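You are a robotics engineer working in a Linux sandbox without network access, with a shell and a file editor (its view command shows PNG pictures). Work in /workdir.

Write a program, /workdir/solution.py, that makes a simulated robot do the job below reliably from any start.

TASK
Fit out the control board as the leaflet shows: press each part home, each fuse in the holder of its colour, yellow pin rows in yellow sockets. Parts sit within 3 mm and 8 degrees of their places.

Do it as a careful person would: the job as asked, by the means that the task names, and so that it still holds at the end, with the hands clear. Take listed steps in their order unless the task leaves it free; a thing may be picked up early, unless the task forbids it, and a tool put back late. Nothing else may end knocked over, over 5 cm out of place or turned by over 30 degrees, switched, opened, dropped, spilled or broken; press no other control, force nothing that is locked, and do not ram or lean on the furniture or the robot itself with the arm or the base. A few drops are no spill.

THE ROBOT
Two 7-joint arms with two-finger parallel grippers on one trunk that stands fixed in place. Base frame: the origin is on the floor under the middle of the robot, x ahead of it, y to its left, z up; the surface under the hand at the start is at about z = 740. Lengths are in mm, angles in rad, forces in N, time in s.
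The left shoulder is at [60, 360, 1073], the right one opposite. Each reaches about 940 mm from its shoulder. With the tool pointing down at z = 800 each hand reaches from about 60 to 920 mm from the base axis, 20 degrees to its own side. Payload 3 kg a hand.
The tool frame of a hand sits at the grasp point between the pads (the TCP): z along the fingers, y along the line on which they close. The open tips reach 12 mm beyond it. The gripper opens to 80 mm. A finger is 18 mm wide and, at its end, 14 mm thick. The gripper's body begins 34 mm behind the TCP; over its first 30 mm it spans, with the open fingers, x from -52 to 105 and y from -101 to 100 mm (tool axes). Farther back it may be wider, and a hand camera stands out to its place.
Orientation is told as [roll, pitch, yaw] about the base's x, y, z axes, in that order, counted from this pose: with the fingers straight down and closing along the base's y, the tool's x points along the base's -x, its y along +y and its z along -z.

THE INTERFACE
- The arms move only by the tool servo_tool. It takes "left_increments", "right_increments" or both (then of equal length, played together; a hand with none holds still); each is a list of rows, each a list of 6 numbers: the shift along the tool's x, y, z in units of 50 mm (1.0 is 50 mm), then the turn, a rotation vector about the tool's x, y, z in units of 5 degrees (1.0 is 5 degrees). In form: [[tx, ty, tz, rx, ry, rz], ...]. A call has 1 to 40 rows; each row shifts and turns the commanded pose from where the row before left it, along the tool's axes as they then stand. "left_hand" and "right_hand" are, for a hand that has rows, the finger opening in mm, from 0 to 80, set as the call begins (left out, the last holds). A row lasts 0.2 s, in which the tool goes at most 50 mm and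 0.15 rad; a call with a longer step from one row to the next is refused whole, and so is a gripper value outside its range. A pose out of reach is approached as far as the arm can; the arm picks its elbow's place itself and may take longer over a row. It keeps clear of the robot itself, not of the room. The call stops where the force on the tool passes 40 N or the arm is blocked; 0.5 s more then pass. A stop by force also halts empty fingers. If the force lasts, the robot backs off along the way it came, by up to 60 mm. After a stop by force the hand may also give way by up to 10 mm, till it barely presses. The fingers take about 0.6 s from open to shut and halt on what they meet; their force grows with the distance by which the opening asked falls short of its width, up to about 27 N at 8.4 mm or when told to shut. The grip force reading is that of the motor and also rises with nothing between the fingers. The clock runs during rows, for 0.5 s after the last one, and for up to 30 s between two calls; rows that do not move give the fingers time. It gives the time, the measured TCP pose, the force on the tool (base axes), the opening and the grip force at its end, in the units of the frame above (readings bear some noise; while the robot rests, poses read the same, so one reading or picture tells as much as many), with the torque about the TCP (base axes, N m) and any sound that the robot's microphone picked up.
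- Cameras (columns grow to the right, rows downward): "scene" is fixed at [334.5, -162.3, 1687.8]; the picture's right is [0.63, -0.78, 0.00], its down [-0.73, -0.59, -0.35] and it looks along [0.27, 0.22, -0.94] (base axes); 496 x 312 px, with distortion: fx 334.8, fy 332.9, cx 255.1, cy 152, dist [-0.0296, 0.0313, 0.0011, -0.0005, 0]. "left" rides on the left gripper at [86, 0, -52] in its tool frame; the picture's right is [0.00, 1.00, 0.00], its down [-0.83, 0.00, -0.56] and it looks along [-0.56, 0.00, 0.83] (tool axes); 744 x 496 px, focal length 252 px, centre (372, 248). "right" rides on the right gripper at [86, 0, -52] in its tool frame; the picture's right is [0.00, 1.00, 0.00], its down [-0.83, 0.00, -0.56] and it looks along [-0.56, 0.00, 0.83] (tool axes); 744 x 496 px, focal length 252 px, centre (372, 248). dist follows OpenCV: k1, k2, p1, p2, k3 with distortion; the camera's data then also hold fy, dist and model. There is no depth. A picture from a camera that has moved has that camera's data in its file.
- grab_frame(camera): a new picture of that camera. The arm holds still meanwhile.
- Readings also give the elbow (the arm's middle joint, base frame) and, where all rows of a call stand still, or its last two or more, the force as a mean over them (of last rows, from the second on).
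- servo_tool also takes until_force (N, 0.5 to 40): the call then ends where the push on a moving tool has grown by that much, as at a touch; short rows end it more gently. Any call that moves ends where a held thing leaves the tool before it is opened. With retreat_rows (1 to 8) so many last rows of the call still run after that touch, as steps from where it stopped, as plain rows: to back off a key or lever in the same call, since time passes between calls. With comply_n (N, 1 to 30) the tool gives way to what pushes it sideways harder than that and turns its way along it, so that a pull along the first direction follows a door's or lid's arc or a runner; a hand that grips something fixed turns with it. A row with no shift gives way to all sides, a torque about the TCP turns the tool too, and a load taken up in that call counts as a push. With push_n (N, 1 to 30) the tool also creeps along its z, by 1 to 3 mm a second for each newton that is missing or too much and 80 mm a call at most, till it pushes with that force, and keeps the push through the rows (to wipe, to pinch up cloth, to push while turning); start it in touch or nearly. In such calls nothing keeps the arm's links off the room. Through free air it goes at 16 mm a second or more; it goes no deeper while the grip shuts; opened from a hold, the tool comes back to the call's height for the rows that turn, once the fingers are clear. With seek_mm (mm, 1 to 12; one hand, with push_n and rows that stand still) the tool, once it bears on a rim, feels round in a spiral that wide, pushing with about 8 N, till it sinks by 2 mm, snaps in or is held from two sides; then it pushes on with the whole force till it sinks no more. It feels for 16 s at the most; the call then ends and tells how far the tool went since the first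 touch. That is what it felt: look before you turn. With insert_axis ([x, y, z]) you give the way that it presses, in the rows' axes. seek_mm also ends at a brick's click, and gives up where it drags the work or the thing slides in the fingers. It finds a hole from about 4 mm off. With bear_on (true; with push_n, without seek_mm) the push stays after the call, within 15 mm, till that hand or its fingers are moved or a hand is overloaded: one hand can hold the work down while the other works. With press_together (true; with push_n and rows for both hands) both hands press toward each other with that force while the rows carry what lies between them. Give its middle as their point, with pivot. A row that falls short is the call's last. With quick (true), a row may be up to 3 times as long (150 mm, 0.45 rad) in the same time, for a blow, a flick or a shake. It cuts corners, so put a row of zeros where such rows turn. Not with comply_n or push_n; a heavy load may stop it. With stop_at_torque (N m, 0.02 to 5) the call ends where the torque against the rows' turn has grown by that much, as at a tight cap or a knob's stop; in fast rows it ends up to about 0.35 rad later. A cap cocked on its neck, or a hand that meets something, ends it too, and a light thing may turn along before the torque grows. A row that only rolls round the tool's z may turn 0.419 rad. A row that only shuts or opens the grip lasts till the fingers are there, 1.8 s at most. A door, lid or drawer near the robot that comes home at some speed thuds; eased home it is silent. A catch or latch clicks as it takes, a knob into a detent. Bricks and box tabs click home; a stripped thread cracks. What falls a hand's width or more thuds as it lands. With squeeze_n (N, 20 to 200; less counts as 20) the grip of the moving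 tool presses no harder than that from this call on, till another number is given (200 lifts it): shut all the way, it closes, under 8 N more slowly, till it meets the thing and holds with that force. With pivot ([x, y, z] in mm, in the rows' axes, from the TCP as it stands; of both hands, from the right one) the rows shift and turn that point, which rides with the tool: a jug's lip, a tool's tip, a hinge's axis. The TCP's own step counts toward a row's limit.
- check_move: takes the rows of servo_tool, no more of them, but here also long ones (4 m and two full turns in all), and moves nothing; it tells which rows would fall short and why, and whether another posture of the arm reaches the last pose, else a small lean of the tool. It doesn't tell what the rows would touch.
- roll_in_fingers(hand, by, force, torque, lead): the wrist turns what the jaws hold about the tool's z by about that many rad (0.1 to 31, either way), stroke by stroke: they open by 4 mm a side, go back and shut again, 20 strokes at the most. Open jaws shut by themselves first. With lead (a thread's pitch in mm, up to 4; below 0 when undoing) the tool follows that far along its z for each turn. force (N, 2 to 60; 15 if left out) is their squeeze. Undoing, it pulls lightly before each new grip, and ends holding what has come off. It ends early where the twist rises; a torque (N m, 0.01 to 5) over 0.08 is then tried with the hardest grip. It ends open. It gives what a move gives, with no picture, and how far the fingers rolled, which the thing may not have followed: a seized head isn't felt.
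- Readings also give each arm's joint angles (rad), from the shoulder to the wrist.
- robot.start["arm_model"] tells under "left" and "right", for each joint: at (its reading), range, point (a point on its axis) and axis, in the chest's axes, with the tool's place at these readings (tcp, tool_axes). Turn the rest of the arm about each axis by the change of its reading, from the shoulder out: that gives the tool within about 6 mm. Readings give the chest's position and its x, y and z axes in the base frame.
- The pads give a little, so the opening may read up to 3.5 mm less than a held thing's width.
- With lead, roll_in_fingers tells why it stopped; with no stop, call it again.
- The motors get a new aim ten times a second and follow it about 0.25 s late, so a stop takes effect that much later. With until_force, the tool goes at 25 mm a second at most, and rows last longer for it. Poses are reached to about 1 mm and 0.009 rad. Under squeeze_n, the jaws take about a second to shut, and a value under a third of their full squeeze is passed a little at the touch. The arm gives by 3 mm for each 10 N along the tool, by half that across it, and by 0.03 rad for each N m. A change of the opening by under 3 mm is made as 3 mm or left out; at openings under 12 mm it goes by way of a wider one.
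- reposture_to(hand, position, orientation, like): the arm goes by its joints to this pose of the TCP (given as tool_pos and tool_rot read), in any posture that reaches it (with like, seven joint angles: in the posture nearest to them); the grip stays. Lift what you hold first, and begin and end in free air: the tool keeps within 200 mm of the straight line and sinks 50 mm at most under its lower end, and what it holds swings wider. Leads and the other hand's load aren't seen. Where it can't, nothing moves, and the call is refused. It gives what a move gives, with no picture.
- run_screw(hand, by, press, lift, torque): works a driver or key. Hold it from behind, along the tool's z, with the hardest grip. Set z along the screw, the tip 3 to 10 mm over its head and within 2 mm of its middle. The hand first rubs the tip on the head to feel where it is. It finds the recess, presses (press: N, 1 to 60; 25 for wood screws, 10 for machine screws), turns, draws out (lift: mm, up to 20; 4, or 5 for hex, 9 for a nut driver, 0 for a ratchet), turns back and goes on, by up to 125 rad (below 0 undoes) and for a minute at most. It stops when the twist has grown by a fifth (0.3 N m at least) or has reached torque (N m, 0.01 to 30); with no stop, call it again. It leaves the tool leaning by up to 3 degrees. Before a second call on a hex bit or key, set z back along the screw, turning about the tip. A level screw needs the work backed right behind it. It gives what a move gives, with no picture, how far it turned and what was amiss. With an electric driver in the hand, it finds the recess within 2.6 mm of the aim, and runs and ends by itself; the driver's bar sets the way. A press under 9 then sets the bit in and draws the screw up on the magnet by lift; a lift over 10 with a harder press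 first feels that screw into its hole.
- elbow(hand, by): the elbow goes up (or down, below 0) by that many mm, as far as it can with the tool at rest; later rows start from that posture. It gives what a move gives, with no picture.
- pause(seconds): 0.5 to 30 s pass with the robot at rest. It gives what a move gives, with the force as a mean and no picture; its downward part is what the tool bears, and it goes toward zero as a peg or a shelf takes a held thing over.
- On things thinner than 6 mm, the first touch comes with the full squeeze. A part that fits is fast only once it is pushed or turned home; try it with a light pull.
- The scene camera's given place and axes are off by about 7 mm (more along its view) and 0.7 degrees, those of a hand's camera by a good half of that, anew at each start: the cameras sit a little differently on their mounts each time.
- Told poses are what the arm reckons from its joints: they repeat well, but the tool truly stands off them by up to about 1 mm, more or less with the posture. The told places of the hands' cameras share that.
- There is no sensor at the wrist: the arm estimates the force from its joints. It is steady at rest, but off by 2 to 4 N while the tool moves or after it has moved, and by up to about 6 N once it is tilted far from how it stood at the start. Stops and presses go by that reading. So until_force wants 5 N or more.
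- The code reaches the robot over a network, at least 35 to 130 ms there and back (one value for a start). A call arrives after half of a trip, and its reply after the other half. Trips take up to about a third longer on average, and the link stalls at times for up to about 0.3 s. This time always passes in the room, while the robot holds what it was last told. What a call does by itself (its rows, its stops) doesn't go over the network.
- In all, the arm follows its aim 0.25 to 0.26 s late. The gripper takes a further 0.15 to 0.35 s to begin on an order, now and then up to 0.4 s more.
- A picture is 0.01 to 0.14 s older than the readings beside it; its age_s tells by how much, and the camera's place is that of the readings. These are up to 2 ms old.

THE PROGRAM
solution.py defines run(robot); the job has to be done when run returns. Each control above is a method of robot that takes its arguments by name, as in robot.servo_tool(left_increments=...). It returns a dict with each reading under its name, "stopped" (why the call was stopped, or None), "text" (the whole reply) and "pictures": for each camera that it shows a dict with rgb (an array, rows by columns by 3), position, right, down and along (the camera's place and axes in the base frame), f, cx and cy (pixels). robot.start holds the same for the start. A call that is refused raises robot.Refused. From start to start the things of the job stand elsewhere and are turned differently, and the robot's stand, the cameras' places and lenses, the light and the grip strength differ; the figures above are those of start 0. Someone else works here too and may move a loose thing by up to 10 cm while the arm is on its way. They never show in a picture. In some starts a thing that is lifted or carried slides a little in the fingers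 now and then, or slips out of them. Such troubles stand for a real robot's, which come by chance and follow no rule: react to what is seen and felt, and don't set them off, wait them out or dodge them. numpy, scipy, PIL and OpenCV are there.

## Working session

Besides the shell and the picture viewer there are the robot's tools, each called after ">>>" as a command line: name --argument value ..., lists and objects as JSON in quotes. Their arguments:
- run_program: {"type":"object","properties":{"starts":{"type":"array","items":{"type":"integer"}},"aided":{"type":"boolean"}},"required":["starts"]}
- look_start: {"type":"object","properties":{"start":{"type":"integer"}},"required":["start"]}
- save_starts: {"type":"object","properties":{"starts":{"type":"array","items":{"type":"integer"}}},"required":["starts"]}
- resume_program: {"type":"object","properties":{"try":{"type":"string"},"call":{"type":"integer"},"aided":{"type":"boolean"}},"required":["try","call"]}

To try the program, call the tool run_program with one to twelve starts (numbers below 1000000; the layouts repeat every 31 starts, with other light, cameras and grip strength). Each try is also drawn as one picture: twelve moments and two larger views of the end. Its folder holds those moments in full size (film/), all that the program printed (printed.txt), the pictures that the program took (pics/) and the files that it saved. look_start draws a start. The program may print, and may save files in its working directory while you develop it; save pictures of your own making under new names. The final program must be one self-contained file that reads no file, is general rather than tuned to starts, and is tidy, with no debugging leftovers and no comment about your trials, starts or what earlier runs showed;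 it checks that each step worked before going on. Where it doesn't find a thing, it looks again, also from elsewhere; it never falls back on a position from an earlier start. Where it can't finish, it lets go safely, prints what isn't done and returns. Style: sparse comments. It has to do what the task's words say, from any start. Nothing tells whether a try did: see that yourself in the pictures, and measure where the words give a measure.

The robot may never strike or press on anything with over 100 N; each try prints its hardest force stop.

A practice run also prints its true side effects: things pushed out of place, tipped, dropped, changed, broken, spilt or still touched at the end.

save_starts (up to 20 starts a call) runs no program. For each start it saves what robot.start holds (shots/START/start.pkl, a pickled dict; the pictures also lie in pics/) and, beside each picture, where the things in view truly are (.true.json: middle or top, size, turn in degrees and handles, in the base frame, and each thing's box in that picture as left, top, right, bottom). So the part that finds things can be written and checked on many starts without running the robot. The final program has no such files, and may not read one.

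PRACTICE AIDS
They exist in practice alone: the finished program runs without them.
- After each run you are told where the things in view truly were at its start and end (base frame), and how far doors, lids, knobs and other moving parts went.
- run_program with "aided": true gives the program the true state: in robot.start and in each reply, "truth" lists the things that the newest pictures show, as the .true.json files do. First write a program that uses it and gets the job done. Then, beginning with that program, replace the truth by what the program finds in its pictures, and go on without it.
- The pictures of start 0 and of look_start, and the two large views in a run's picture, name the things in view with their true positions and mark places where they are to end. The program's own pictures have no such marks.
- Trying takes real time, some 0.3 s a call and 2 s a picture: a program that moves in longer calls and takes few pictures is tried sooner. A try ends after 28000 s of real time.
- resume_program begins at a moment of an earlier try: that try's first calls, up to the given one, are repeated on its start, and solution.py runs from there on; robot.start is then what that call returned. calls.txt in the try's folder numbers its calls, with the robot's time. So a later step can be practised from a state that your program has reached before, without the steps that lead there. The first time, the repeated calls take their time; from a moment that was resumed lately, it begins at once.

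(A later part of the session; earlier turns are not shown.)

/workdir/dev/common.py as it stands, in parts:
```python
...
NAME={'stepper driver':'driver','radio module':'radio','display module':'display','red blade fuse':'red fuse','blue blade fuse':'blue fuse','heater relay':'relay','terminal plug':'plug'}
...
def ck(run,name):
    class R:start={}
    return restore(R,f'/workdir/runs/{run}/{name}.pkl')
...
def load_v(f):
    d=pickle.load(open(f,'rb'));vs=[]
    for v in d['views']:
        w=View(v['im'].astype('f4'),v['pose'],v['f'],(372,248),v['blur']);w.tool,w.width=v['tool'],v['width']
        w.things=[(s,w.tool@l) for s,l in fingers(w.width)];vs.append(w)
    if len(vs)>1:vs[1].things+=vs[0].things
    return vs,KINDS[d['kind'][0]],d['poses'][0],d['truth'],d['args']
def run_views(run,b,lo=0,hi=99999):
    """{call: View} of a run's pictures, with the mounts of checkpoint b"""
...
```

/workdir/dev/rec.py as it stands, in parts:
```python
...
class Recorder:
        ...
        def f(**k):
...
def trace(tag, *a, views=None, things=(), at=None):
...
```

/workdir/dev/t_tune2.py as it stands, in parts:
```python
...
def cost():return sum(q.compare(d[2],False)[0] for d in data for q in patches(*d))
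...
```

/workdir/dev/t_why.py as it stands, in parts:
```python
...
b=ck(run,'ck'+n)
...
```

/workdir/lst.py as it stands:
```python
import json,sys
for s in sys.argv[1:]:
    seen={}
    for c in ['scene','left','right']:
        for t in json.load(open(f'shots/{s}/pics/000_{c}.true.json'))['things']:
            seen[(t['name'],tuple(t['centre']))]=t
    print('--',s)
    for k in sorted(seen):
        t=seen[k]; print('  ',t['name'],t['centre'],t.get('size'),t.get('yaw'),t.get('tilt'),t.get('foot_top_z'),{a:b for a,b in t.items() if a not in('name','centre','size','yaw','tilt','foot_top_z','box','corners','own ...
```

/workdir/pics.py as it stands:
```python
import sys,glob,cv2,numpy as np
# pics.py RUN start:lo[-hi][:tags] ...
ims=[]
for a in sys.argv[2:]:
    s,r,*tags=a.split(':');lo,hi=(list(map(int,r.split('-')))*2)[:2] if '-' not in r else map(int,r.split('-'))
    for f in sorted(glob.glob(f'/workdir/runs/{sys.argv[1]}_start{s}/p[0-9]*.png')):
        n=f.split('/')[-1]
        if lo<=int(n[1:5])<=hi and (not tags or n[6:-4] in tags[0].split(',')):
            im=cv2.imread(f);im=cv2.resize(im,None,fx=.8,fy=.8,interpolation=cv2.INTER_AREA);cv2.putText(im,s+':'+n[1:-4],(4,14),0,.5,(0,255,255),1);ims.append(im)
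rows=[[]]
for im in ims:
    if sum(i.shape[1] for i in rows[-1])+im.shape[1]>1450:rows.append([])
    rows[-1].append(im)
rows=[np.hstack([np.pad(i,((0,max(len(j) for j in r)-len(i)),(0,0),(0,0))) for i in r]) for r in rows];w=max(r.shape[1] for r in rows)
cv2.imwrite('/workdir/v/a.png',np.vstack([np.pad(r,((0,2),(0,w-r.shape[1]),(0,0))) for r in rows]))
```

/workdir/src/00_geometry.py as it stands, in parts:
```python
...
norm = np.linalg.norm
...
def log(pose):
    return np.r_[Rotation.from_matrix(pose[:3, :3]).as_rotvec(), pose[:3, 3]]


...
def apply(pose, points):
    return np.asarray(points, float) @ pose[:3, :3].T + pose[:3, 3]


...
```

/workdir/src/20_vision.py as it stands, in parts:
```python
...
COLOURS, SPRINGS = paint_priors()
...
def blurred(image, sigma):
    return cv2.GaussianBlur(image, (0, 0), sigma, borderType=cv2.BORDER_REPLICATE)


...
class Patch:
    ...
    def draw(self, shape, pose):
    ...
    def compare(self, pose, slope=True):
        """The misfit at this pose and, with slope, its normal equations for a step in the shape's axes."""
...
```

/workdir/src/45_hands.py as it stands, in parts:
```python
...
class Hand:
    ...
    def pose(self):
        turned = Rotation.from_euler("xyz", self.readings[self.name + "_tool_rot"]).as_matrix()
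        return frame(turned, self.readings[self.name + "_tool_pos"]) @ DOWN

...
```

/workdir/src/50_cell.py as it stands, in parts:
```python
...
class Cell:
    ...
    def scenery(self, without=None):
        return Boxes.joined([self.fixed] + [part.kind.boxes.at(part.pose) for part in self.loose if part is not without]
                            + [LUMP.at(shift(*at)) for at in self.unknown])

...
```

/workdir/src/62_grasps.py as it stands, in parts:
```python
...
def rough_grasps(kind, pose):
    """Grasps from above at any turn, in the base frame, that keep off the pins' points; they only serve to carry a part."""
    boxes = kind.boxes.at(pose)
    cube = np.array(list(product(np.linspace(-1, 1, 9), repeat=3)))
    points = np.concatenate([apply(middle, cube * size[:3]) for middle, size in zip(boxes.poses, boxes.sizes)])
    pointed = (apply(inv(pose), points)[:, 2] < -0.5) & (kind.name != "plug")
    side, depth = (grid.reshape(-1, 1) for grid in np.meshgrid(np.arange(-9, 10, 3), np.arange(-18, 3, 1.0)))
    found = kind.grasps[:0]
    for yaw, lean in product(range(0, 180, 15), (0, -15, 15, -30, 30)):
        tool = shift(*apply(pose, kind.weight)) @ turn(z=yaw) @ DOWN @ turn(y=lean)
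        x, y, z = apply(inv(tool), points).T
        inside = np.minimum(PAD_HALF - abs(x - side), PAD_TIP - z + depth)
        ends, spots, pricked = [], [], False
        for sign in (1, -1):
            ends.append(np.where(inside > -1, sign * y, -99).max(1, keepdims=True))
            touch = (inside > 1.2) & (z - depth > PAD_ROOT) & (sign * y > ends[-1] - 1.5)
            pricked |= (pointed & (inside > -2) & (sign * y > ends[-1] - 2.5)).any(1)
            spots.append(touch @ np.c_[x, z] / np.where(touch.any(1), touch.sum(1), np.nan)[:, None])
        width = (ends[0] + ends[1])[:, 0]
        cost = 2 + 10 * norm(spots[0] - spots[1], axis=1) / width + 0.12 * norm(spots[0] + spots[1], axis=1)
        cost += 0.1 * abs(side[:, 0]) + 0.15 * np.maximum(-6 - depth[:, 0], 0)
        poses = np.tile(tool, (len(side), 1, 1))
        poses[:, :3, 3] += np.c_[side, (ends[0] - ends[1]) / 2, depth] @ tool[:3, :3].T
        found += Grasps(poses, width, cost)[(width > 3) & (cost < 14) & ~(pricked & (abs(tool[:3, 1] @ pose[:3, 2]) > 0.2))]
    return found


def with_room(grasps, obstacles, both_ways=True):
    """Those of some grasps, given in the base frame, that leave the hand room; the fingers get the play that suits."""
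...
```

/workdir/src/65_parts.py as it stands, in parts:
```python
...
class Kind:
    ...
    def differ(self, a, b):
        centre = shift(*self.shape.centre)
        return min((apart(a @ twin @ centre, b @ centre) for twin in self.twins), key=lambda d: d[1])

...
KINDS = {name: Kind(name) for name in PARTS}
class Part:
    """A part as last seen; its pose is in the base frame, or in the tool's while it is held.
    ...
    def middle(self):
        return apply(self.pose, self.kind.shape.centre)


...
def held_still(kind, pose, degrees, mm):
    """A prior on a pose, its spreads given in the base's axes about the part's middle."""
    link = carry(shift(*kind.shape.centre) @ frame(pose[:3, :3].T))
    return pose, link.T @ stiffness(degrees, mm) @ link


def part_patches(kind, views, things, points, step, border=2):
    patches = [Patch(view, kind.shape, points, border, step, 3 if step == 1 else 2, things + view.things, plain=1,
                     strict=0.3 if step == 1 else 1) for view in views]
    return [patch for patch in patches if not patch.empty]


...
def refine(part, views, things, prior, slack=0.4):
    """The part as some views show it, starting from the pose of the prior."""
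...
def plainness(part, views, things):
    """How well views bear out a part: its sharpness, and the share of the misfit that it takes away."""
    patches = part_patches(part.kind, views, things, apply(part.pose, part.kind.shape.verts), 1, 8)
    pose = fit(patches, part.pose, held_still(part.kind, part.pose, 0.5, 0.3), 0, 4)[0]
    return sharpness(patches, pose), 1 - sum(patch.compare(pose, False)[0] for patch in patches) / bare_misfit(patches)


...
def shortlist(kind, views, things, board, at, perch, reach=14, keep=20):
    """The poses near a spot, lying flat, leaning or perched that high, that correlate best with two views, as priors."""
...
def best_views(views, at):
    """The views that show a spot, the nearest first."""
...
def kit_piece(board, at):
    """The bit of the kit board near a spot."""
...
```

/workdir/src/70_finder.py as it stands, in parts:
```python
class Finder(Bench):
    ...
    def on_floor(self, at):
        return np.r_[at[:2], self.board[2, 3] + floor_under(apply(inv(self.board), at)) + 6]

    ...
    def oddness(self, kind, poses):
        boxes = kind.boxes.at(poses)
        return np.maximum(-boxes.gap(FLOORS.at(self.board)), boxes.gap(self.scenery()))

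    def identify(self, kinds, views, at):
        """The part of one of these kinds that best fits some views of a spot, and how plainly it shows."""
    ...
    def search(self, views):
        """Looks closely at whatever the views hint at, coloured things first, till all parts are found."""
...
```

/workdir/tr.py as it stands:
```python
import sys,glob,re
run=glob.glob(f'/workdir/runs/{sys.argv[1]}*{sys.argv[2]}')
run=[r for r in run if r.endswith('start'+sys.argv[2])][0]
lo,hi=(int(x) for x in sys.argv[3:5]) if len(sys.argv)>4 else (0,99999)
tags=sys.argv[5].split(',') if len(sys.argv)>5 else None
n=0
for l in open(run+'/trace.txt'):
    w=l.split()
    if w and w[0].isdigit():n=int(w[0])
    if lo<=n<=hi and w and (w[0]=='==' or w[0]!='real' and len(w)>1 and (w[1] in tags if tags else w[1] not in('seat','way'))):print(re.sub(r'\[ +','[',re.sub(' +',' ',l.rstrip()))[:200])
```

```bash
cd /workdir && python3 lst.py 0 | head -3; ls runs/035_start0/ck*; python3 pics.py 035 0:540-540:inspect 0:504-504:inspect; python3 tr.py 035 0 720 1900 TROUBLE,route,inspect | cut -c1-90 | awk '{k=$2" "$3" "$4" "$5" "$6; if (c[k]++<1) print}' | head -70
```

```text
-- 0
   blue blade fuse [541.0, -142.0, 756.0] [19.0, 5.0, 19.0] 109.0 87 [753.0, 759.0] 
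   control board [605.0, 60.0, 765.0] [176.0, 126.0, 23.0] -90.0 0 [754.0, 777.0] 
runs/035_start0/ck1066.pkl
runs/035_start0/ck1220.pkl
runs/035_start0/ck1249.pkl
runs/035_start0/ck1300.pkl
runs/035_start0/ck1351.pkl
runs/035_start0/ck1406.pkl
runs/035_start0/ck207.pkl
runs/035_start0/ck311.pkl
runs/035_start0/ck362.pkl
runs/035_start0/ck68.pkl
runs/035_start0/ck822.pkl
runs/035_start0/ck862.pkl
runs/035_start0/ck913.pkl
runs/035_start0/ck984.pkl
725 inspect [439. 10. 746.] driver 1.17 1000.0 | true [-0.3 -0.3 0.3] 0.0
725 route 2 driver 10.34 right [440. 10. 751.] 0.0 True
740 TROUBLE the part cannot be brought to its seat
753 route 2 driver 10.71 right [439. 9. 751.] 0.0 True
780 route 2 driver 10.29 right [440. 10. 751.] 0.0 True
== 2 driver False False [] ck 822
835 route 3 driver 4.98 right [440. 10. 751.] 0.0 True
== 3 driver True False [([-0.2, -0.7, 1.3], -90.0, 0)] ck 862
863 route 4 radio 13.17 left [682. 391. 746.] 180.0 True
== 4 radio True False [([0.6, 1.1, 0.5], -91.0, 0)] ck 913
914 route 5 red fuse 51.89 right [723. -58. 741.] 88.05 False
936 inspect [439. 10. 746.] red fuse 1.87 186.63 | true [0.6 -0.1 0.7] -3.0
936 route 5 red fuse 18.96 right [436. 8. 742.] 90.0 True
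== 5 red fuse True False [([0.2, -0.7, 0.9], -90.0, 0)] ck 984
985 TROUBLE the blue fuse is not to be had at [542. -143. 756.]
994 inspect [542. -143. 760.] blue fuse 1.39 512.47 | true [0.2 -0.1 -0.2] -3.0
1000 inspect [541. -142. 760.] blue fuse 1.44 486.47 | true [0.4 -0.5 0.3] -3.0
1008 inspect [541. -143. 760.] blue fuse 1.57 1000.0 | true [0.3 0.3 -0. ] -3.0
1030 inspect [540. -143. 760.] blue fuse 1.68 1000.0 | true [0.3 0.2 -0. ] -3.0
1052 inspect [540. -142. 760.] blue fuse 1.71 1000.0 | true [0.3 0.2 -0.1] -3.0
== 6 blue fuse False False [] ck 1066
1066 route 7 relay 12.17 right [575. -186. 761.] 90.0 True
1154 TROUBLE it is not plain how the part is held
1169 inspect [440. 8. 746.] relay 1.05 1000.0 | true [-0.2 -1.2 0.8] 0.0
1169 route 7 relay 10.84 right [438. -1. 747.] 90.0 True
== 7 relay True False [([-0.3, -0.0, 1.8], -90.0, 1)] ck 1220
1221 route 8 display 12.27 left [646. 199. 762.] 43.51 True
== 8 display True False [([-1.7, 0.1, 0.8], -90.0, 8)] ck 1249
1250 route 9 plug 14.04 right [510. -238. 746.] 88.05 True
== 9 plug True False [([0.5, 0.2, 0.8], -91.0, 1)] ck 1300
1301 route 10 plug 14.1 right [496. 189. 760.] 88.05 True
== 10 plug True False [([0.3, 0.3, 0.8], -91.0, 0)] ck 1351
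1352 route 11 plug 14.52 right [657. -234. 746.] 88.05 True
== 11 plug True False [([-1.0, 0.3, 0.8], -92.0, 0)] ck 1406
1407 TROUBLE the driver is not to be had at [627. 79. 784.]
1415 inspect [627. 79. 772.] driver 0.02 1000.0 | true [4.7 -3.7 -13.4] 40.1
1433 inspect [545. -139. 760.] blue fuse 1.41 1000.0 | true [0.4 -0.7 0.3] -3.0
1435 inspect [511. -370. 746.] driver 0.01 274.09
1454 inspect [600. -336. 746.] driver 0.19 98.93
1461 inspect [625. 80. 772.] None 0 None
1469 inspect [578. 101. 772.] None 0 None
1478 inspect [621. -309. 746.] None 0 None
1485 inspect [608. 7. 772.] None 0 None
1501 inspect [507. -73. 760.] driver 0.34 1000.0
1501 route 2 driver 18.66 right [499. -78. 748.] 172.92 True
1525 inspect [499. -78. 760.] driver 0.99 1000.0
1525 route 2 driver 17.12 right [486. -90. 750.] 170.53 True
1542 inspect [486. -90. 746.] None 0 None
1557 inspect [631. -332. 746.] driver 0.13 679.69
1562 inspect [556. -370. 746.] driver 0.22 1000.0
1572 inspect [588. -353. 746.] driver 0.14 1000.0
1583 inspect [542. -344. 746.] driver 0.09 1000.0
1599 inspect [776. -21. 746.] driver 0.27 640.79
1607 inspect [774. -122. 746.] None 0 None
1615 inspect [693. -150. 760.] None 0 None
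1621 inspect [776. 4. 746.] None 0 None
1627 inspect [734. -170. 746.] None 0 None
1636 inspect [527. -343. 746.] driver 0.21 53.73
1642 inspect [732. -121. 746.] None 0 None
1650 inspect [694. -130. 760.] None 0 None
1664 inspect [779. -43. 746.] driver 0.16 401.09
1672 inspect [387. -364. 746.] None 0 None
1740 inspect [543. -140. 760.] blue fuse 1.38 1000.0 | true [0.4 0.9 0.3] -3.0
1749 inspect [619. 84. 772.] None 0 None
1756 inspect [624. 77. 772.] driver 0.06 1000.0 | true [2.4 4.9 6.2] -143.8
1764 inspect [609. 7. 772.] None 0 None
1771 inspect [558. 108. 772.] None 0 None
1776 inspect [511. -370. 746.] None 0 None
1777 inspect [557. -373. 746.] driver 0.27 1000.0
1787 inspect [520. -357. 746.] None 0 None
```

View /workdir/v/a.png

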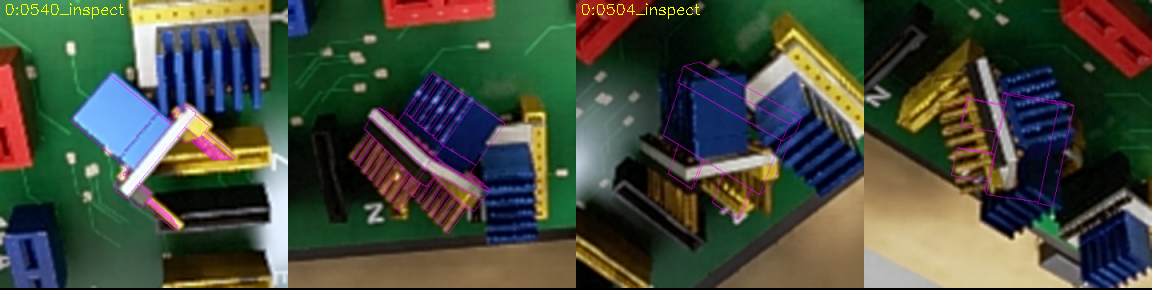

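```bash
cd /workdir && python3 - <<'E'
import glob,re,numpy as np
for d in sorted(glob.glob('runs/035_start*')):
    L=open(d+'/trace.txt').read().splitlines()
    for i,l in enumerate(L):
        m=re.search(r'TROUBLE the (.*) slipped out at \[(.*)\]',l)
        if m:
            p=np.array(m[2].split(),float);q=None
            for x in L[i+1:i+14]:
                k=re.search(r'inspect \[(.*?)\] '+m[1]+r' (\S+)',x)
                if k and float(k[2])>.4:q=np.array(k[1].split(),float);break
            print(d[-7:],l.split()[0],m[1],p,'h',p[2]-740,q,None if q is None else (np.round(q-p)[:2],round(np.linalg.norm((q-p)[:2]))))
E
python3 tr.py 035 11 490 640 | cut -c1-140 | head -60
```

```text
_start0 246 driver [463. 156. 869.] h 129.0 [544. 249. 760.] (array([81., 93.]), 123)
_start0 489 driver [629.  64. 812.] h 72.0 [628.  77. 772.] (array([-1., 13.]), 13)
start11 512 radio [640.  80. 795.] h 55.0 [640.  82. 760.] (array([0., 2.]), 2)
start11 536 radio [640.  81. 796.] h 56.0 [640.  84. 760.] (array([0., 3.]), 3)
start17 370 driver [506. -30. 824.] h 84.0 [536. -61. 746.] (array([ 30., -31.]), 43)
start17 679 blue fuse [556.  30. 811.] h 71.0 [581.  40. 746.] (array([25., 10.]), 27)
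_start4 236 driver [483.  88. 793.] h 53.0 [427.  60. 746.] (array([-56., -28.]), 63)
_start4 336 driver [492. -21. 848.] h 108.0 [567. -15. 746.] (array([75.,  6.]), 75)
_start4 431 driver [466.  41. 847.] h 107.0 None None
_start6 272 driver [695. 153. 808.] h 68.0 [771. 163. 748.] (array([76., 10.]), 77)
_start6 948 display [ 631. -144.  774.] h 34.0 [ 642. -131.  772.] (array([11., 13.]), 17)
_start8 683 blue fuse [487.  93. 848.] h 108.0 [327. 125. 746.] (array([-160.,   32.]), 163)
_start8 1161 plug [487.  91. 844.] h 104.0 [379. 272. 746.] (array([-108.,  181.]), 211)
_start9 309 driver [482.  40. 816.] h 76.0 [339. 105. 747.] (array([-143.,   65.]), 157)
_start9 701 display [639. 106. 796.] h 56.0 [657.  90. 761.] (array([ 18., -16.]), 24)
_start9 728 display [393. -60. 838.] h 98.0 [428. -77. 747.] (array([ 35., -17.]), 39)
_start9 754 display [429. -34. 856.] h 116.0 [402.  28. 747.] (array([-27.,  62.]), 68)
490 gauge left [0.19 0.45 -0.52] [-0.02 0.15 0.16] 1.24 1000.0 | true [-0.3 -0.4 0.3] -0.3
496 check [-0.29 -0.26 -0.36] [0.15 0.06 0.24] -1.0 [-0.04 -0.44 25.08] | true [-0.3 -1. 0.2] -0.4
496 board [-0.07 0.16 0.05 -0.34 -0.12 0.26] [0.47]
500 push (0, 0) [0.08 0.32 9.05] [0.25 0.63 3.95] [-0.04 0.34 -0.94] [2.2 -0.4 28.3] True 12.8
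== 3 driver True False [([-1.2, -0.7, 0.0], -89.0, 0)] ck 502
503 route 4 radio 8.16 left [639. 81. 761.] 0.0 True
508 hover [0.52 0.24 0.13] 1.08 True | true [-0.6 -1. -0.5] -0.4
510 down [0.03 -0.12 -0.21 -0.02 0.11 -0.55] 0.0 [1. 1.7 1.4]
511 grip 11.7 13.14
512 !! servo_tool stopped in row 2 (left hand): the held thing left the tool; the commanded pose is now the measured one []
512 TROUBLE the radio slipped out at [640. 80. 795.]
528 inspect [640. 82. 760.] radio 1.13 1000.0 | true [-0.3 -0.2 0. ] 0.0
528 route 4 radio 8.48 left [640. 82. 761.] 0.0 True
532 hover [0.16 -0.22 0.2 ] 1.16 True | true [-0.2 -0. -0.1] -0.7
534 down [0.1 0.16 0.04 0.18 -0.33 -0.28] 0.0 [1.7 -0.4 -0.4]
535 grip 11.7 13.14
536 !! servo_tool stopped in row 2 (left hand): the held thing left the tool; the commanded pose is now the measured one []
536 TROUBLE the radio slipped out at [640. 81. 796.]
551 inspect [640. 84. 760.] radio 0.93 1000.0 | true [-0.5 0.3 -0.3] 0.0
551 route 4 radio 8.63 right [640. 84. 761.] 0.0 True
556 hover [-0.12 -0.16 -0.21] 0.65 True | true [-0.3 0.4 0.4] -0.6
558 down [0.13 -0.17 -0.13 0.01 0.05 -0.68] 0.0 [-0.4 0. 0.5]
559 grip 11.7 13.14
569 gauge right [0.58 -0.03 -0.16] [-0.57 0.68 0.2 ] 0.66 1000.0 | true [-0.3 0.2 0.3] -0.8
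577 check [-0.24 0.04 -0.22] [0.15 0.33 0.01] -1.0 [-0.2 -1.56 18.66] | true [0.3 -0.1 0.2] 0.4
577 board [0.33 -0.3 -0.19 0.78 -0.62 0.36] [0.66]
584 push (0, 0) [0.05 0.22 9.37] [-0.37 0.59 4.57] [-0.31 -1.23 1.14] [2.4 2.2 31.1] False 11.7
585 eased [0.32 -2.31 1.49] [1. 4.4 0.6]
588 risen 0.0 0.0 [0.46 -0.34 -0.41 0.79 -1.36 0.07]
591 risen 0.1 0.1 [0.44 -0.42 -0.4 0.86 -1.44 0.09]
594 risen 1.6 1.16 [1.08 -0.45 -0.79 1.2 -2.79 0.83]
597 risen 12.3 6.75 [0.34 -2.87 -0.54 1.03 -2.26 4.2 ]
604 board [0.29 -0.18 -0.48 1.34 -1.81 0.01] [0.63]
606 pressed [0.99 0.46 3.83] [2. 1.1 28.5] False
606 TROUBLE the right arm refused: 34.0 is not a number from 1 to 30
611 board [0.23 -0.24 -0.1 0.36 -0.8 0.22] [0.66]
613 pressed [0.51 0.36 3.48] [1.4 1.1 28.9] False
613 TROUBLE the right arm refused: 34.0 is not a number from 1 to 30
618 board [0.32 -0.2 -0.12 0.04 -0.48 0.01] [0.64]
620 pressed [-0.06 0.54 3.9 ] [-0.2 1.1 29.7] False
620 TROUBLE the right arm refused: 34.0 is not a number from 1 to 30
625 board [0.34 -0.22 -0.18 -0.03 -0.39 0.17] [0.68]
627 pressed [0.4 -0.38 3.5 ] [2.2 2. 29.3] False
627 TROUBLE the right arm refused: 34.0 is not a number from 1 to 30
632 board [0.3 -0.32 -0.06 0.26 -0.45 0.07] [0.66]
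634 pressed [0.4 0.52 3.61] [-1.2 -0.5 30.8] False
634 TROUBLE the right arm refused: 34.0 is not a number from 1 to 30
639 board [0.31 -0.19 -0.09 0.04 -0.49 0.1 ] [0.61]
```

```bash
cd /workdir && grep -E "^== 4" runs/035_start11/trace.txt; python3 - <<'E'
import re
t=open('/workdir/runs/035_start11/log.txt').read()
for c in re.split(r'^## ',t,flags=re.M)[1:]:
    n=int(c.split()[0])
    if 578<=n<=606 and 'grab' not in c[:20] and 'pause' not in c[:20]:
        g=lambda k:re.search(r'^right_'+k+r': (.*)$',c,flags=re.M)[1]
        print(c.split('\n')[0][:150].replace('right_increments','r').replace('servo_tool',''),g('tool_pos'),g('contact_force'),[l[:80] for l in c.splitlines() if l.startswith(('heard','stopped'))])
E
python3 pics.py 035 11:577-597:check,risen
```

```text
== 4 radio True True [([0.2, 0.4, 3.2], -91.0, 16)] ck 669
== 4 radio True True [([-1.3, 0.1, 3.2], -91.0, 17)] ck 1011
578  {'r': ([1.28, 0.05, 21.39, 0.19, -0.49, 0.18], 1), 'until_force': 12} [632.7, -100.2, 806.2] [-0.6, 0.1, 1.4] []
579  {'r': ([0.03, -0.17, 3.93, 0.05, -0.01, 0.05], 1), 'until_force': 12} [633.0, -100.0, 802.3] [-0.7, 0.6, 0.6] []
580  {'r': ([0.06, -0.3, -2.03, 0.05, -0.01, 0.05], 1), 'until_force': 12} [632.8, -101.3, 804.3] [-1.4, 1.3, 1.0] []
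581  {'r': ([0.04, 0.19, 1.96, 0.05, -0.01, 0.05], 1), 'until_force': 12} [633.0, -100.9, 803.0] [-0.1, 2.2, 0.2] []
582  {'r': ([0.2, 0.13, 9.99, 0.05, -0.01, 0.05], 1), 'until_force': 6.0} [633.4, -100.5, 798.2] [-0.2, 1.6, 1.8] ['stopped in row 1 (right hand): the force on the tool changed by as much as was a']
583  {'r': ([0.0, 0.0, 0.0, 0.0, 0.0, 0.0], 6), 'push_n': 30.0, 'insert_axis': [0.2, -0.07, 0.98], 'comply_n': 3} [631.3, -100.7, 795.0] [1.4, 2.1, 26.9] []
584  {'r': ([0.0, 0.0, 0.0, 0.0, 0.0, 0.0], 6), 'push_n': 30.0, 'insert_axis': [0.22, -0.07, 0.97], 'comply_n': 3} [631.0, -100.7, 794.7] [2.4, 2.2, 31.1] []
585  {'r': ([0.0, 0.0, 0.0, 0.0, 0.0, 0.0], 6), 'push_n': 1, 'insert_axis': [0.23, -0.07, 0.97], 'comply_n': 3} [630.5, -101.1, 795.1] [1.0, 4.4, 0.6] []
586  {'r': ([0.0, 0.0, 0.0, -0.0, 0.0, -0.0], 1)} [630.5, -101.1, 795.1] [0.9, 4.5, 0.6] []
589  {'r': ([-0.04, -0.05, -2.5, -0.0, 0.0, -0.0], 1)} [630.5, -101.1, 795.1] [2.9, 3.8, -5.3] []
592  {'r': ([-0.06, -0.07, -3.9, -0.04, -0.04, 0.0], 1)} [628.8, -101.6, 796.5] [1.8, 2.8, -8.1] []
595  {'r': ([-0.78, 0.1, -4.89, -0.08, -0.18, -0.08], 1)} [630.0, -100.8, 803.0] [-1.9, 2.2, -8.3] []
598  {'r': ([0.41, 0.21, 11.28, -0.0, -0.0, -0.08], 1)} [630.7, -101.3, 796.2] [-0.7, -0.1, 3.4] []
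599  {'r': ([0.0, 0.0, 0.0, 0.0, 0.0, 0.0], 1), 'right_hand': 20.7} [630.6, -101.6, 794.9] [0.5, -0.3, 0.0] []
600  {'r': ([-0.06, -0.32, -31.86, 0.0, 0.0, 0.15], 1)} [630.3, -101.0, 826.7] [-0.6, 0.2, -0.4] []
601 reposture_to {'hand': 'right', 'position': [634.95, -100.74, 828.72], 'orientation': [0.0, 0.0, 0.0], 'like': [0.43, 0.59, -0.01, 1.9, 0.01, 0.65, [634.8, -100.9, 828.5] [-1.0, 0.9, 0.9] []
602  {'r': ([0.0, 0.0, 0.0, 0.0, 0.0, 0.0], 1), 'right_hand': 0.0} [634.9, -101.1, 828.5] [-1.0, 0.9, 0.8] []
605  {'r': ([2.4, -1.26, 38.46, 0.18, -0.25, 0.39], 2), 'until_force': 6.0} [633.8, -101.6, 798.9] [0.3, -0.4, 1.5] ['stopped in row 2 (right hand): the force on the tool changed by as much as was a']
606  {'r': ([0.0, 0.0, 0.0, 0.0, 0.0, 0.0], 6), 'push_n': 30.0, 'insert_axis': [0.18, -0.08, 0.98], 'comply_n': 3} [633.5, -101.8, 797.9] [2.0, 1.1, 28.5] []
```

View /workdir/v/a.png

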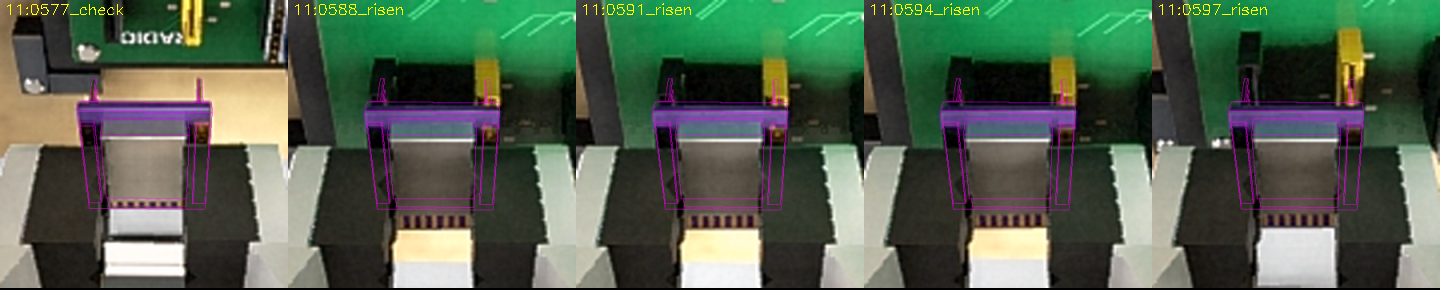

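```bash
cd /workdir && python3 - <<'E'
import glob,re,numpy as np
for d in sorted(glob.glob('runs/03[25]_start*')):
    L=open(d+'/trace.txt').read().splitlines();ev=[]
    for l in L:
        w=l.split()
        if len(w)>1 and w[1]=='check':ev.append('ck '+re.sub(' +',' ',re.findall(r'\[.*?\]',l)[2]))
        if len(w)>1 and w[1]=='push':v=[np.array(x[1:-1].split(),float) for x in re.findall(r'\[.*?\]',l)];ev.append(f"t{v[1][2]:.1f}>{v[2][2]:.1f}{w[-2][0]} w{w[-1]}")
        if len(w)>1 and w[1]=='pressed':ev.append('P'+w[-1][0])
        if l.startswith('=='):
            m=re.search(r'\], (\S+), (\d+)\)',l)
            if ev and (m and int(m[2])>2 or len(ev)>2 or w[2] in('radio','display')):print(d[5:],w[2],m and m[2],'|',' '.join(ev)[:170])
            ev=[]
E
```

```text
032_start0 driver 3 | ck [ 1.4 -0.7 -1.1] t7.5>-0.9T w13.2
032_start0 radio 0 | ck [-0.4 -0.2 1.2] t6.3>-3.7F w24.3 ck [ 0.2 -0.2 0.9] t3.2>0.7F w24.8 PF PF PF
032_start0 relay 2 | ck [-4.7 0.2 8.3] t0.9>0.6F w22.1 ck [-3.6 0. 8.4] ck [-5.3 0.1 8.1] t0.7>-1.9F w21.9 ck [-6.8 -0.8 12. ] t-1.5>-4.1F w21.9 ck [-6.9 -0.1 11.8] t-1.3>-4.4F w21.9 ck [ 0.4
032_start0 display 0 | ck [-1. -0.4 -0.1] t4.5>-1.3F w36.2 PT PT PT
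032_start10 radio 0 | ck [-0.1 0.1 0.2] t5.8>-1.4T w24.8
032_start10 blue 4 | ck [-0.7 -0.1 0.3] t4.4>-0.1T w4.0
032_start10 display 0 | ck [ 0.2 -0.5 -0.6] t5.3>-1.0T w26.8
032_start14 radio 6 | ck [-0.3 0. -0.5] t5.0>-2.0F w24.8 ck [-1.1 0.3 -0. ] t7.8>3.0T w24.8
032_start14 blue 1 | ck [3.1 0. 1. ] t10.7>2.3F w4.0 PT PT PT
032_start14 display 3 | ck [-0.4 0.4 -0.6] t9.3>3.0T w26.9
032_start14 plug 3 | ck [-0.7 0.2 0.2] t5.0>0.2T w14.2
032_start14 plug 3 | ck [-0.2 -0.4 -0.7] t6.6>-1.9T w10.9
032_start14 plug 3 | ck [-0.7 -0.1 -0.1] t5.6>-1.2T w10.9
032_start17 display 1 | ck [-0.3 -0.1 0.1] t4.9>-0.1T w25.1Traceback (most recent call last):
  File "<stdin>", line 6, in <module>
IndexError: list index out of range
```

```bash
cd /workdir && cat > tilts.py <<'E'
import glob,re,sys,numpy as np
for d in sorted(glob.glob(f'runs/{sys.argv[1]}_start*')):
    L=open(d+'/trace.txt').read().splitlines();ev=[]
    for l in L:
        w=l.split()
        if len(w)>1 and w[1]=='check':ev.append('ck'+re.sub(' +',' ',re.findall(r'\[.*?\]',l)[2]))
        if len(w)>1 and w[1]=='push':v=[np.array(x[1:-1].split(),float) for x in re.findall(r'\[.*?\]',l)];ev.append(f"t{v[1][2]:.1f}>{v[2][2]:.1f}{w[-2][0]} w{w[-1]}")
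        if len(w)>1 and w[1]=='pressed':ev.append('P'+w[-1][0])
        if l.startswith('=='):
            m=re.search(r'\], (\S+), (\d+)\)',l)
            if ev and (m and int(m[2])>2 or len(ev)>2 or w[2] in('radio','display')):print(d[5:],w[2],m and m[2],'|',' '.join(ev)[:150])
            ev=[]
E
python3 tilts.py 035; grep -h "^== " runs/035*/trace.txt | grep -c True; python3 tr.py 035 0 1221 1249 | cut -c1-170
```

```text
035_start0 radio 0 | ck[-1.32 0.21 14.33] t6.3>-1.9T w24.8
035_start0 relay 1 | ck[ 0.17 -1.35 28.71] t9.3>-8.0F w22.7 ck[ 0.04 -1.8 28.77] t5.4>0.2T w22.4
035_start0 display 8 | ck[-0.59 -8.66 13.09] t5.5>-0.7T w35.9
035_start1 radio 3 | ck[-0.21 -3.14 19.27] t4.5>-1.5T w12.0
035_start1 blue 1 | ck[ 8.51 -0.08 23.82] ck[ 8.44 -0.27 23.66] t6.2>0.7F w4.2 ck[ 6.78 -0.75 21.96] ck[ 0.53 0.76 23.91] t5.2>-5.0T w4.2
035_start1 display 1 | ck[-2.55 2.38 14.79] t4.8>-0.7T w23.4
035_start11 radio 16 | ck[-0.2 -1.56 18.66] t4.6>1.1F w11.7 PF PF PF PF PF PF PF PF PF PF
035_start11 display 0 | ck[-0.41 0.06 19.23] t3.6>-3.3T w26.7
035_start17 driver 0 | ck[ 1.1 -0.1 18.86] t0.1>-0.9F w13.2 ck[-2.66 -0.08 20.57] ck[-2.66 -0.21 24.87] t5.1>-0.3T w12.7
035_start17 radio 1 | ck[ 5.04 -0.01 13.59] t5.7>-0.2T w24.8
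035_start17 display 2 | ck[-3.34 0.28 11.04] t4.8>0.2T w25.1
035_start2 radio 2 | ck[-0.23 -2.82 18.04] t4.7>-1.4T w12.0
035_start2 blue 4 | ck[ 3.68 -0.13 23.75] t5.2>-3.8T w4.3
035_start2 display 2 | ck[-0.55 -0.29 19.54] t5.4>-1.2T w20.9
035_start2 plug 3 | ck[-0.59 -0.29 22.17] t6.6>-0.9T w11.0
035_start2 plug 3 | ck[ 0.05 -0.34 23.13] t6.7>-1.6T w11.0
035_start3 radio 0 | ck[-0.68 -0.46 14.25] t5.4>-1.7T w24.8
035_start3 display 0 | ck[ 0.25 3.22 14.19] t5.0>-0.9T w36.2
035_start4 radio 0 | ck[-0.03 -1.56 14.11] t4.7>-0.9T w19.8
035_start6 radio 5 | ck[ 0.42 -0.25 14.68] ck[ 3.7 -2.97 19.36] t4.2>-0.7T w14.8
035_start6 display 1 | ck[ 4.59 -0.11 20.87] ck[ 5.27 -0.14 21.88] t4.9>-0.5F w20.6 PT PF PF PF PF PF PF PF PF PF
035_start6 plug 0 | ck[ 0.39 -0.27 22.91] t9.1>4.5F w10.8 ck[ 0.82 -0.52 22.68] t6.2>5.9F w10.8 t6.8>5.8F w10.8 t5.1>-0.5T w10.8
035_start6 plug 0 | ck[ 0.51 -0.41 20.85] t6.5>3.1F w10.8 PT
035_start6 display 1 | PF PF PF PF PF PF PF PF PF PF PF PF
035_start6 plug 2 | PF PF PF PF PF PF PF PF PF PF PF PF
035_start8 radio 0 | ck[-0.57 0.47 14.84] t6.6>-0.5T w24.7
035_start8 red 2 | ck[ 0.35 -0.45 21.17] ck[ 0.93 -0.39 20.95] ck[ 0.44 -0.37 20.86] ck[-1.35 -0.47 22.43] t5.8>-1.1T w3.8
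035_start8 display 2 | ck[ 0.25 -0.84 19.46] t4.6>-1.0T w26.6
035_start9 radio 1 | ck[ 0.2 -1.16 18.64] t4.4>-0.8T w11.8
035_start9 display 0 | ck[-0.15 0.46 18.67] t5.2>-0.7T w26.9
035_start9 plug 0 | ck[-0.75 -0.35 20.68] t6.0>5.8F w10.9 t6.2>5.2F w10.9 ck[-1.35 -0.16 20.83] t5.3>-0.6T w10.9
108
1221 route 8 display 12.27 left [646. 199. 762.] 43.51 True
1225 hover [0.41 0.24 0.08] 2.04 True | true [-0.4 -0.3 -0.3] -0.1
1227 down [0.08 -0.18 0.13 0.14 0.42 0.5 ] 0.0 [-1.9 -1.1 -1.8]
1228 grip 35.9 36.36
1237 gauge left [0.17 0.52 -0.26] [0.17 1.63 -0.8 ] 1.72 1000.0 | true [0.3 -0.4 -0.1] -0.9
1243 check [0.08 0.14 0.43] [0.12 0.35 -0.02] -0.88 [-0.59 -8.66 13.09] | true [-0.2 -0.2 0. ] 0.6
1243 board [0.3 0.02 0.02 0.52 -0.98 0.44] [0.36]
1247 push (0, 0) [0.24 -0.13 9.06] [-0.24 0.34 5.55] [-0.49 -1.25 -0.68] [1.6 -4.1 30.2] True 35.9
== 8 display True False [([-1.7, 0.1, 0.8], -90.0, 8)] ck 1249
```

```bash
cd /workdir && python3 tr.py 035 0 1495 1545 | cut -c1-150; python3 pics.py 035 0:1415-1415:inspect 0:1501-1525:inspect 0:1756-1756:inspect
```

```text
1501 inspect [507. -73. 760.] driver 0.34 1000.0
1501 route 2 driver 18.66 right [499. -78. 748.] 172.92 True
1505 hover [-2.03 -0.67 -0.02] -1.33 False
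1508 down [-0.06 -0.06 -0. -0.03 0.36 -5.22] 2.5 [-0.7 -1. 0.6]
1508 grip 25.1 20.32
1510 TROUBLE the driver is not to be had at [499. -78. 748.]
1525 inspect [499. -78. 760.] driver 0.99 1000.0
1525 route 2 driver 17.12 right [486. -90. 750.] 170.53 True
1529 hover [0.55 -3.69 -0.06] -0.2 False
1531 down [-0.35 -0.21 0.03 -0.15 -0.47 1.46] 2.5 [-1.1 -1.6 0.6]
1532 grip 0.0 14.96
1534 TROUBLE the driver is not to be had at [486. -90. 750.]
1542 inspect [486. -90. 746.] None 0 None
```

View /workdir/v/a.png

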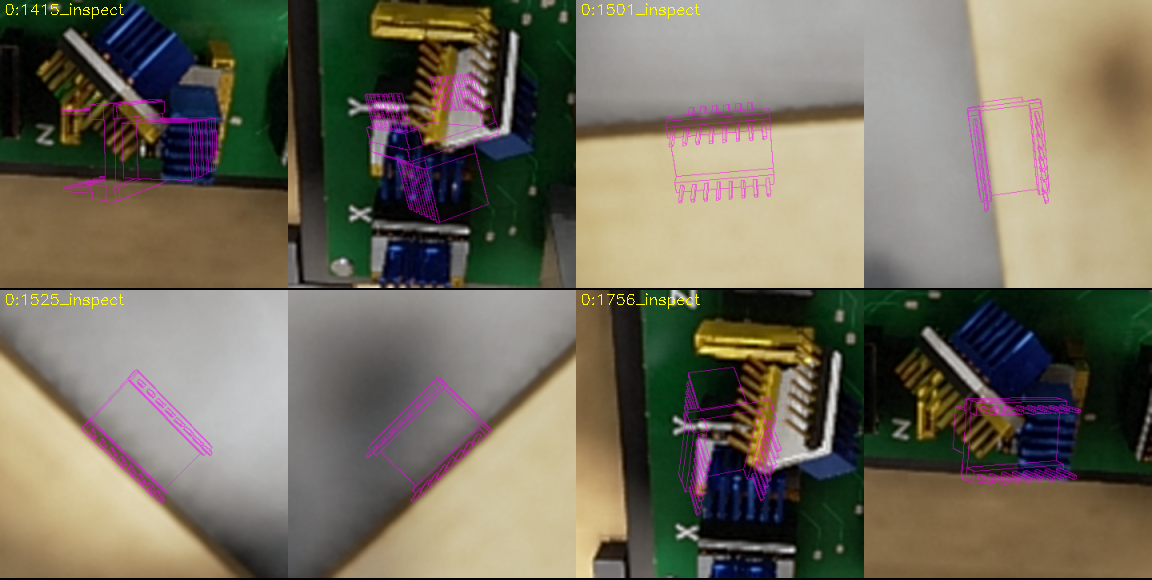

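```bash
cd /workdir && cat > dev/t_pcb.py <<'E'
exec(open('/workdir/dev/common.py').read())
CASES=[('035_start0',1406,1415,(627,79)),('035_start0',1406,1461,(625,80)),('035_start0',1406,1749,(619,84)),('035_start0',1406,1756,(624,77)),('035_start0',362,504,(621,79)),('035_start0',362,540,(628,77)),('035_start0',362,527,(616,50))]
def one(c):
    run,k,n,at=c;b=ck(run,f'ck{k}');V=run_views(run,b,n-9,n);at=b.on_floor(np.r_[at,0])
    b.loose=[p for p in b.loose if norm(p.middle[:2]-at[:2])>30]
    vs=best_views([V[i] for i in sorted(V)[-2:]],at);t0=time.time()
    P,s=b.identify([KINDS['driver']],vs,at)
    print(n,len(vs),P.middle.round(1),round(s,2),round(time.time()-t0),flush=True)
with Pool(2) as p:p.map(one,CASES,1)
E
export OMP_NUM_THREADS=1; python3 dev/t_pcb.py
```

```text
1461 2 [611.   65.5 775.8] -0.21 11
1415 2 [633.9  82.5 793.9] 0.03 12
1749 2 [603.4  69.9 775.8] -0.09 10
1756 2 [640.6  77.7 783.3] 0.1 12
540 2 [626.4  77.3 784.5] 0.95 13
504 2 [633.1  85.  777.9] 0.1 17
527 2 [604.5  33.9 763.8] -0.53 11
```

```bash
cd /workdir && cat > dev/t_pcb2.py <<'E'
exec(open('/workdir/dev/t_pcb.py').read().split('def one')[0])
def one(c):
    run,k,n,at=c;b=ck(run,f'ck{k}');V=run_views(run,b,n-9,n);at=b.on_floor(np.r_[at,0]);kind=KINDS['driver']
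    T=[p for p in ck(run,'ck1406').loose if p.kind is kind][0]
    b.loose=[p for p in b.loose if norm(p.middle[:2]-at[:2])>30]
    vs=best_views([V[i] for i in sorted(V)[-2:]],at);known=b.things();out=[]
    for mask in(known,[]):
        for perch in(0,7,15):
            pr=shortlist(kind,vs,mask,b.board,at,perch)
            d=[kind.differ(p[0],T.pose) for p in pr];i=int(np.argmin([a/4+c/15 for a,c in d]));out.append(f'{i}:{d[i][0]:.0f}mm{d[i][1]:.0f}d')
    things=known+kit_piece(b.board,at);P=refine(T,vs,things,held_still(kind,T.pose,5,3))
    print(n,out,'true pose score',np.round(plainness(P,vs,things),2),np.round(kind.differ(P.pose,T.pose),1),b.oddness(kind,P.pose[None]),flush=True)
with Pool(2) as p:p.map(one,CASES[:-1],1)
E
export OMP_NUM_THREADS=1; python3 dev/t_pcb2.py
```

```text
1461 ['7:22mm26d', '7:20mm105d', '4:19mm54d', '0:4mm18d', '2:5mm18d', '8:8mm69d'] true pose score [0.65 0.52] [1.8 3.1] [0.52]
1415 ['7:21mm26d', '3:17mm54d', '4:11mm54d', '0:4mm18d', '2:3mm21d', '5:14mm18d'] true pose score [0.54 0.47] [1.8 3.2] [0.47]
1756 ['7:24mm26d', '3:11mm54d', '5:11mm54d', '0:4mm18d', '2:3mm21d', '2:13mm18d'] true pose score [0.7  0.52] [1.6 3. ] [0.53]
1749 ['7:25mm26d', '7:24mm105d', '4:12mm54d', '3:5mm18d', '5:3mm21d', '1:12mm18d'] true pose score [0.43 0.38] [1.1 3.1] [-0.02]
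540 ['7:22mm26d', '5:16mm54d', '5:12mm54d', '11:5mm20d', '0:4mm18d', '1:12mm18d'] true pose score [0.55 0.4 ] [1.5 0.6] [0.22]
504 ['7:25mm26d', '6:15mm18d', '1:17mm54d', '9:5mm18d', '8:3mm18d', '8:15mm18d'] true pose score [0.54 0.51] [2.1 0.6] [0.13]
```

```bash
cd /workdir && cat > dev/t_like.py <<'E'
exec(open('/workdir/dev/common.py').read())
def likeness(part,views,things):
    out=[]
    for patch in part_patches(part.kind,views,things,apply(part.pose,part.kind.shape.verts),1,8):
        patch.compare(part.pose,False);lab=patch.draw(patch.shape,patch.to_camera@part.pose)[0]
        cols=np.r_[np.zeros((1,4)),np.c_[COLOURS[part.kind.shape.tints//6],np.ones(len(part.kind.shape.tints))]].astype('f4')
        m=blurred(cv2.resize(cols[lab],(patch.w,patch.h),interpolation=cv2.INTER_AREA),patch.blur);ins=m[...,3]>.9
        a,c=np.log(m[ins][:,:3]+30),np.log(patch.image[ins]+30)
        out.append((a-a.mean(),c-c.mean()))
    a,c=(np.concatenate(x).ravel() for x in zip(*out))
    return np.corrcoef(a,c)[0,1],a@c/(a@a)
def one(f):
    vs,kind,pose,t,args=load_v(f)
    good=t is not None and NAME[t['name']]==kind.name and norm(t['centre']-apply(pose,kind.shape.centre))<4
    try:return kind.name,good,args[2],*likeness(Part(kind,pose),vs,[]),f[14:]
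    except ValueError:return kind.name,good,args[2],0,0,f[14:]
with Pool(2) as p:R=p.map(one,sorted(glob.glob('/workdir/runs/035_*/v*_inspect.pkl')))
for k in KINDS:
    g=np.array([r[2:5] for r in R if r[0]==k and r[1]]);bad=[r for r in R if r[0]==k and not r[1] and r[2]>.25]
    print(k,len(g),'true min',g.min(0),'p10',np.percentile(g,10,axis=0),'\n   false',[(round(r[2],2),round(r[3],2),round(r[4],2)) for r in bad])
E
export OMP_NUM_THREADS=1; python3 dev/t_like.py 2>&1 | sed 's/np.float[0-9]*//g'
```

```text
driver 132 true min [0.28 0.34 0.32] p10 [0.68 0.48 0.47] 
   false [(0.34, 0.74, 0.51), (0.99, 0.31, 0.18), (0.27, 0.09, 0.06), (0.27, 0.18, 0.19), (0.37, 0.37, 0.43)]
radio 18 true min [0.67 0.46 0.45] p10 [0.72 0.54 0.59] 
   false []
red fuse 42 true min [0.73 0.73 0.62] p10 [1.44 0.78 0.78] 
   false []
blue fuse 63 true min [0.98 0.75 0.61] p10 [1.3  0.84 0.75] 
   false []
relay 12 true min [0.73 0.28 0.7 ] p10 [0.9  0.31 0.79] 
   false [(0.52, 0.27, 0.83), (0.31, 0.09, 0.19), (0.29, -0.0, -0.0), (0.4, 0.01, 0.02), (0.29, -0.04, -0.1), (0.48, 0.18, 0.29), (0.27, -0.02, -0.06), (0.29, -0.06, -0.2), (0.31, 0.21, 0.27), (0.28, 0.04, 0.1), (0.47, -0.04, -0.09), (0.26, 0.26, 0.78), (0.28, 0.2, 0.61), (0.35, 0.02, 0.04), (0.35, 0.14, 0.26), (0.34, -0.02, -0.03), (0.41, 0.07, 0.16), (0.34, 0.05, 0.11), (0.36, 0.13, 0.27), (0.42, 0.03, 0.12)]
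display 13 true min [0.91 0.42 0.28] p10 [1.1  0.6  0.45] 
   false [(3.13, 0.55, 0.5)]
plug 39 true min [1.23 0.55 0.83] p10 [1.31 0.66 0.98] 
   false []
```

```bash
cd /workdir && python3 - <<'E'
import re
for run,lo,hi in(('032_start17',321,329),('032_start6',318,326),('032_start6',249,255),('032_start3',296,302),('032_start3',362,368),('032_start3',458,464),('032_start7',509,515)):
  t=open(f'/workdir/runs/{run}/log.txt').read();o=[]
  for c in re.split(r'^## ',t,flags=re.M)[1:]:
    n=int(c.split()[0])
    if lo<=n<=hi:
        h='left' if "'left" in c.split('\n')[0] else 'right'
        g=lambda k:re.search(r'^'+h+'_'+k+r': (.*)$',c,flags=re.M)[1]
        o.append(f"{n}:{g('gripper_width')}/{g('grasp_force')}")
  print(run,*o)
E
cat > dev/t_why2.py <<'E'
exec(open('/workdir/dev/common.py').read())
import inspect as I
src=open('/workdir/src/62_grasps.py').read().replace(' & ~(pricked & (abs(tool[:3, 1] @ pose[:3, 2]) > 0.2))','');exec(src)
for run,n,xy in(('035_start0',822,(627,79)),('035_start0',1406,(627,79)),('035_start0',984,(541,-142)),('035_start3',391,(838,33)),('035_start3',391,(833,-144)),('035_start3',391,(652,-192))):
    b=ck(run,f'ck{n}');P=min(b.loose,key=lambda p:norm(p.middle[:2]-xy));obs=b.scenery(P);r=with_room(rough_grasps(P.kind,P.pose),obs)
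    print(run,n,P.kind.name,P.middle.round(),len(r),r.cost.min(initial=99).round(1))
E
python3 dev/t_why2.py
```

```text
032_start17 321:35.8/0.1 322:21.7/39.0 323:21.7/38.9 324:21.7/38.6 325:21.7/39.5 326:21.7/38.4 327:30.7/0.1 328:30.7/0.1 329:79.9/0.2
032_start6 318:34.9/0.0 319:17.6/38.2 320:16.4/38.5 321:16.3/37.8 322:16.3/38.4 323:16.3/38.3 324:26.3/0.3 325:26.3/0.1 326:79.8/0.1
032_start6 249:38.9/0.1 250:26.5/37.8 251:26.4/37.7 252:26.4/38.0 253:26.4/37.9 254:26.5/38.2 255:35.5/0.1
032_start3 296:38.8/0.0 297:26.8/25.7 298:26.8/26.0 299:26.8/26.5 300:26.8/25.8 301:26.8/26.1 302:35.8/0.1
032_start3 362:31.0/0.0 363:22.4/26.4 364:22.4/25.7 365:22.4/25.9 366:22.4/26.0 367:22.0/25.5 368:31.2/0.1
032_start3 458:31.2/0.1 459:18.0/25.9 460:18.0/25.9 461:18.0/26.0 462:18.0/26.2 463:18.0/25.9 464:27.0/0.1
032_start7 509:33.3/0.0 510:11.4/32.3 511:11.4/32.2 512:11.4/31.8 513:11.4/31.8 514:11.4/32.5 515:20.3/0.1
035_start0 822 driver [626.  77. 784.] 2322 4.8
035_start0 1406 driver [627.  79. 784.] 512 5.9
035_start0 984 blue fuse [ 542. -143.  756.] 45 6.2
035_start3 391 driver [837.  34. 750.] 593 4.7
035_start3 391 red fuse [ 834. -144.  743.] 45 6.3
035_start3 391 blue fuse [ 652. -191.  757.] 0 99.0
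```

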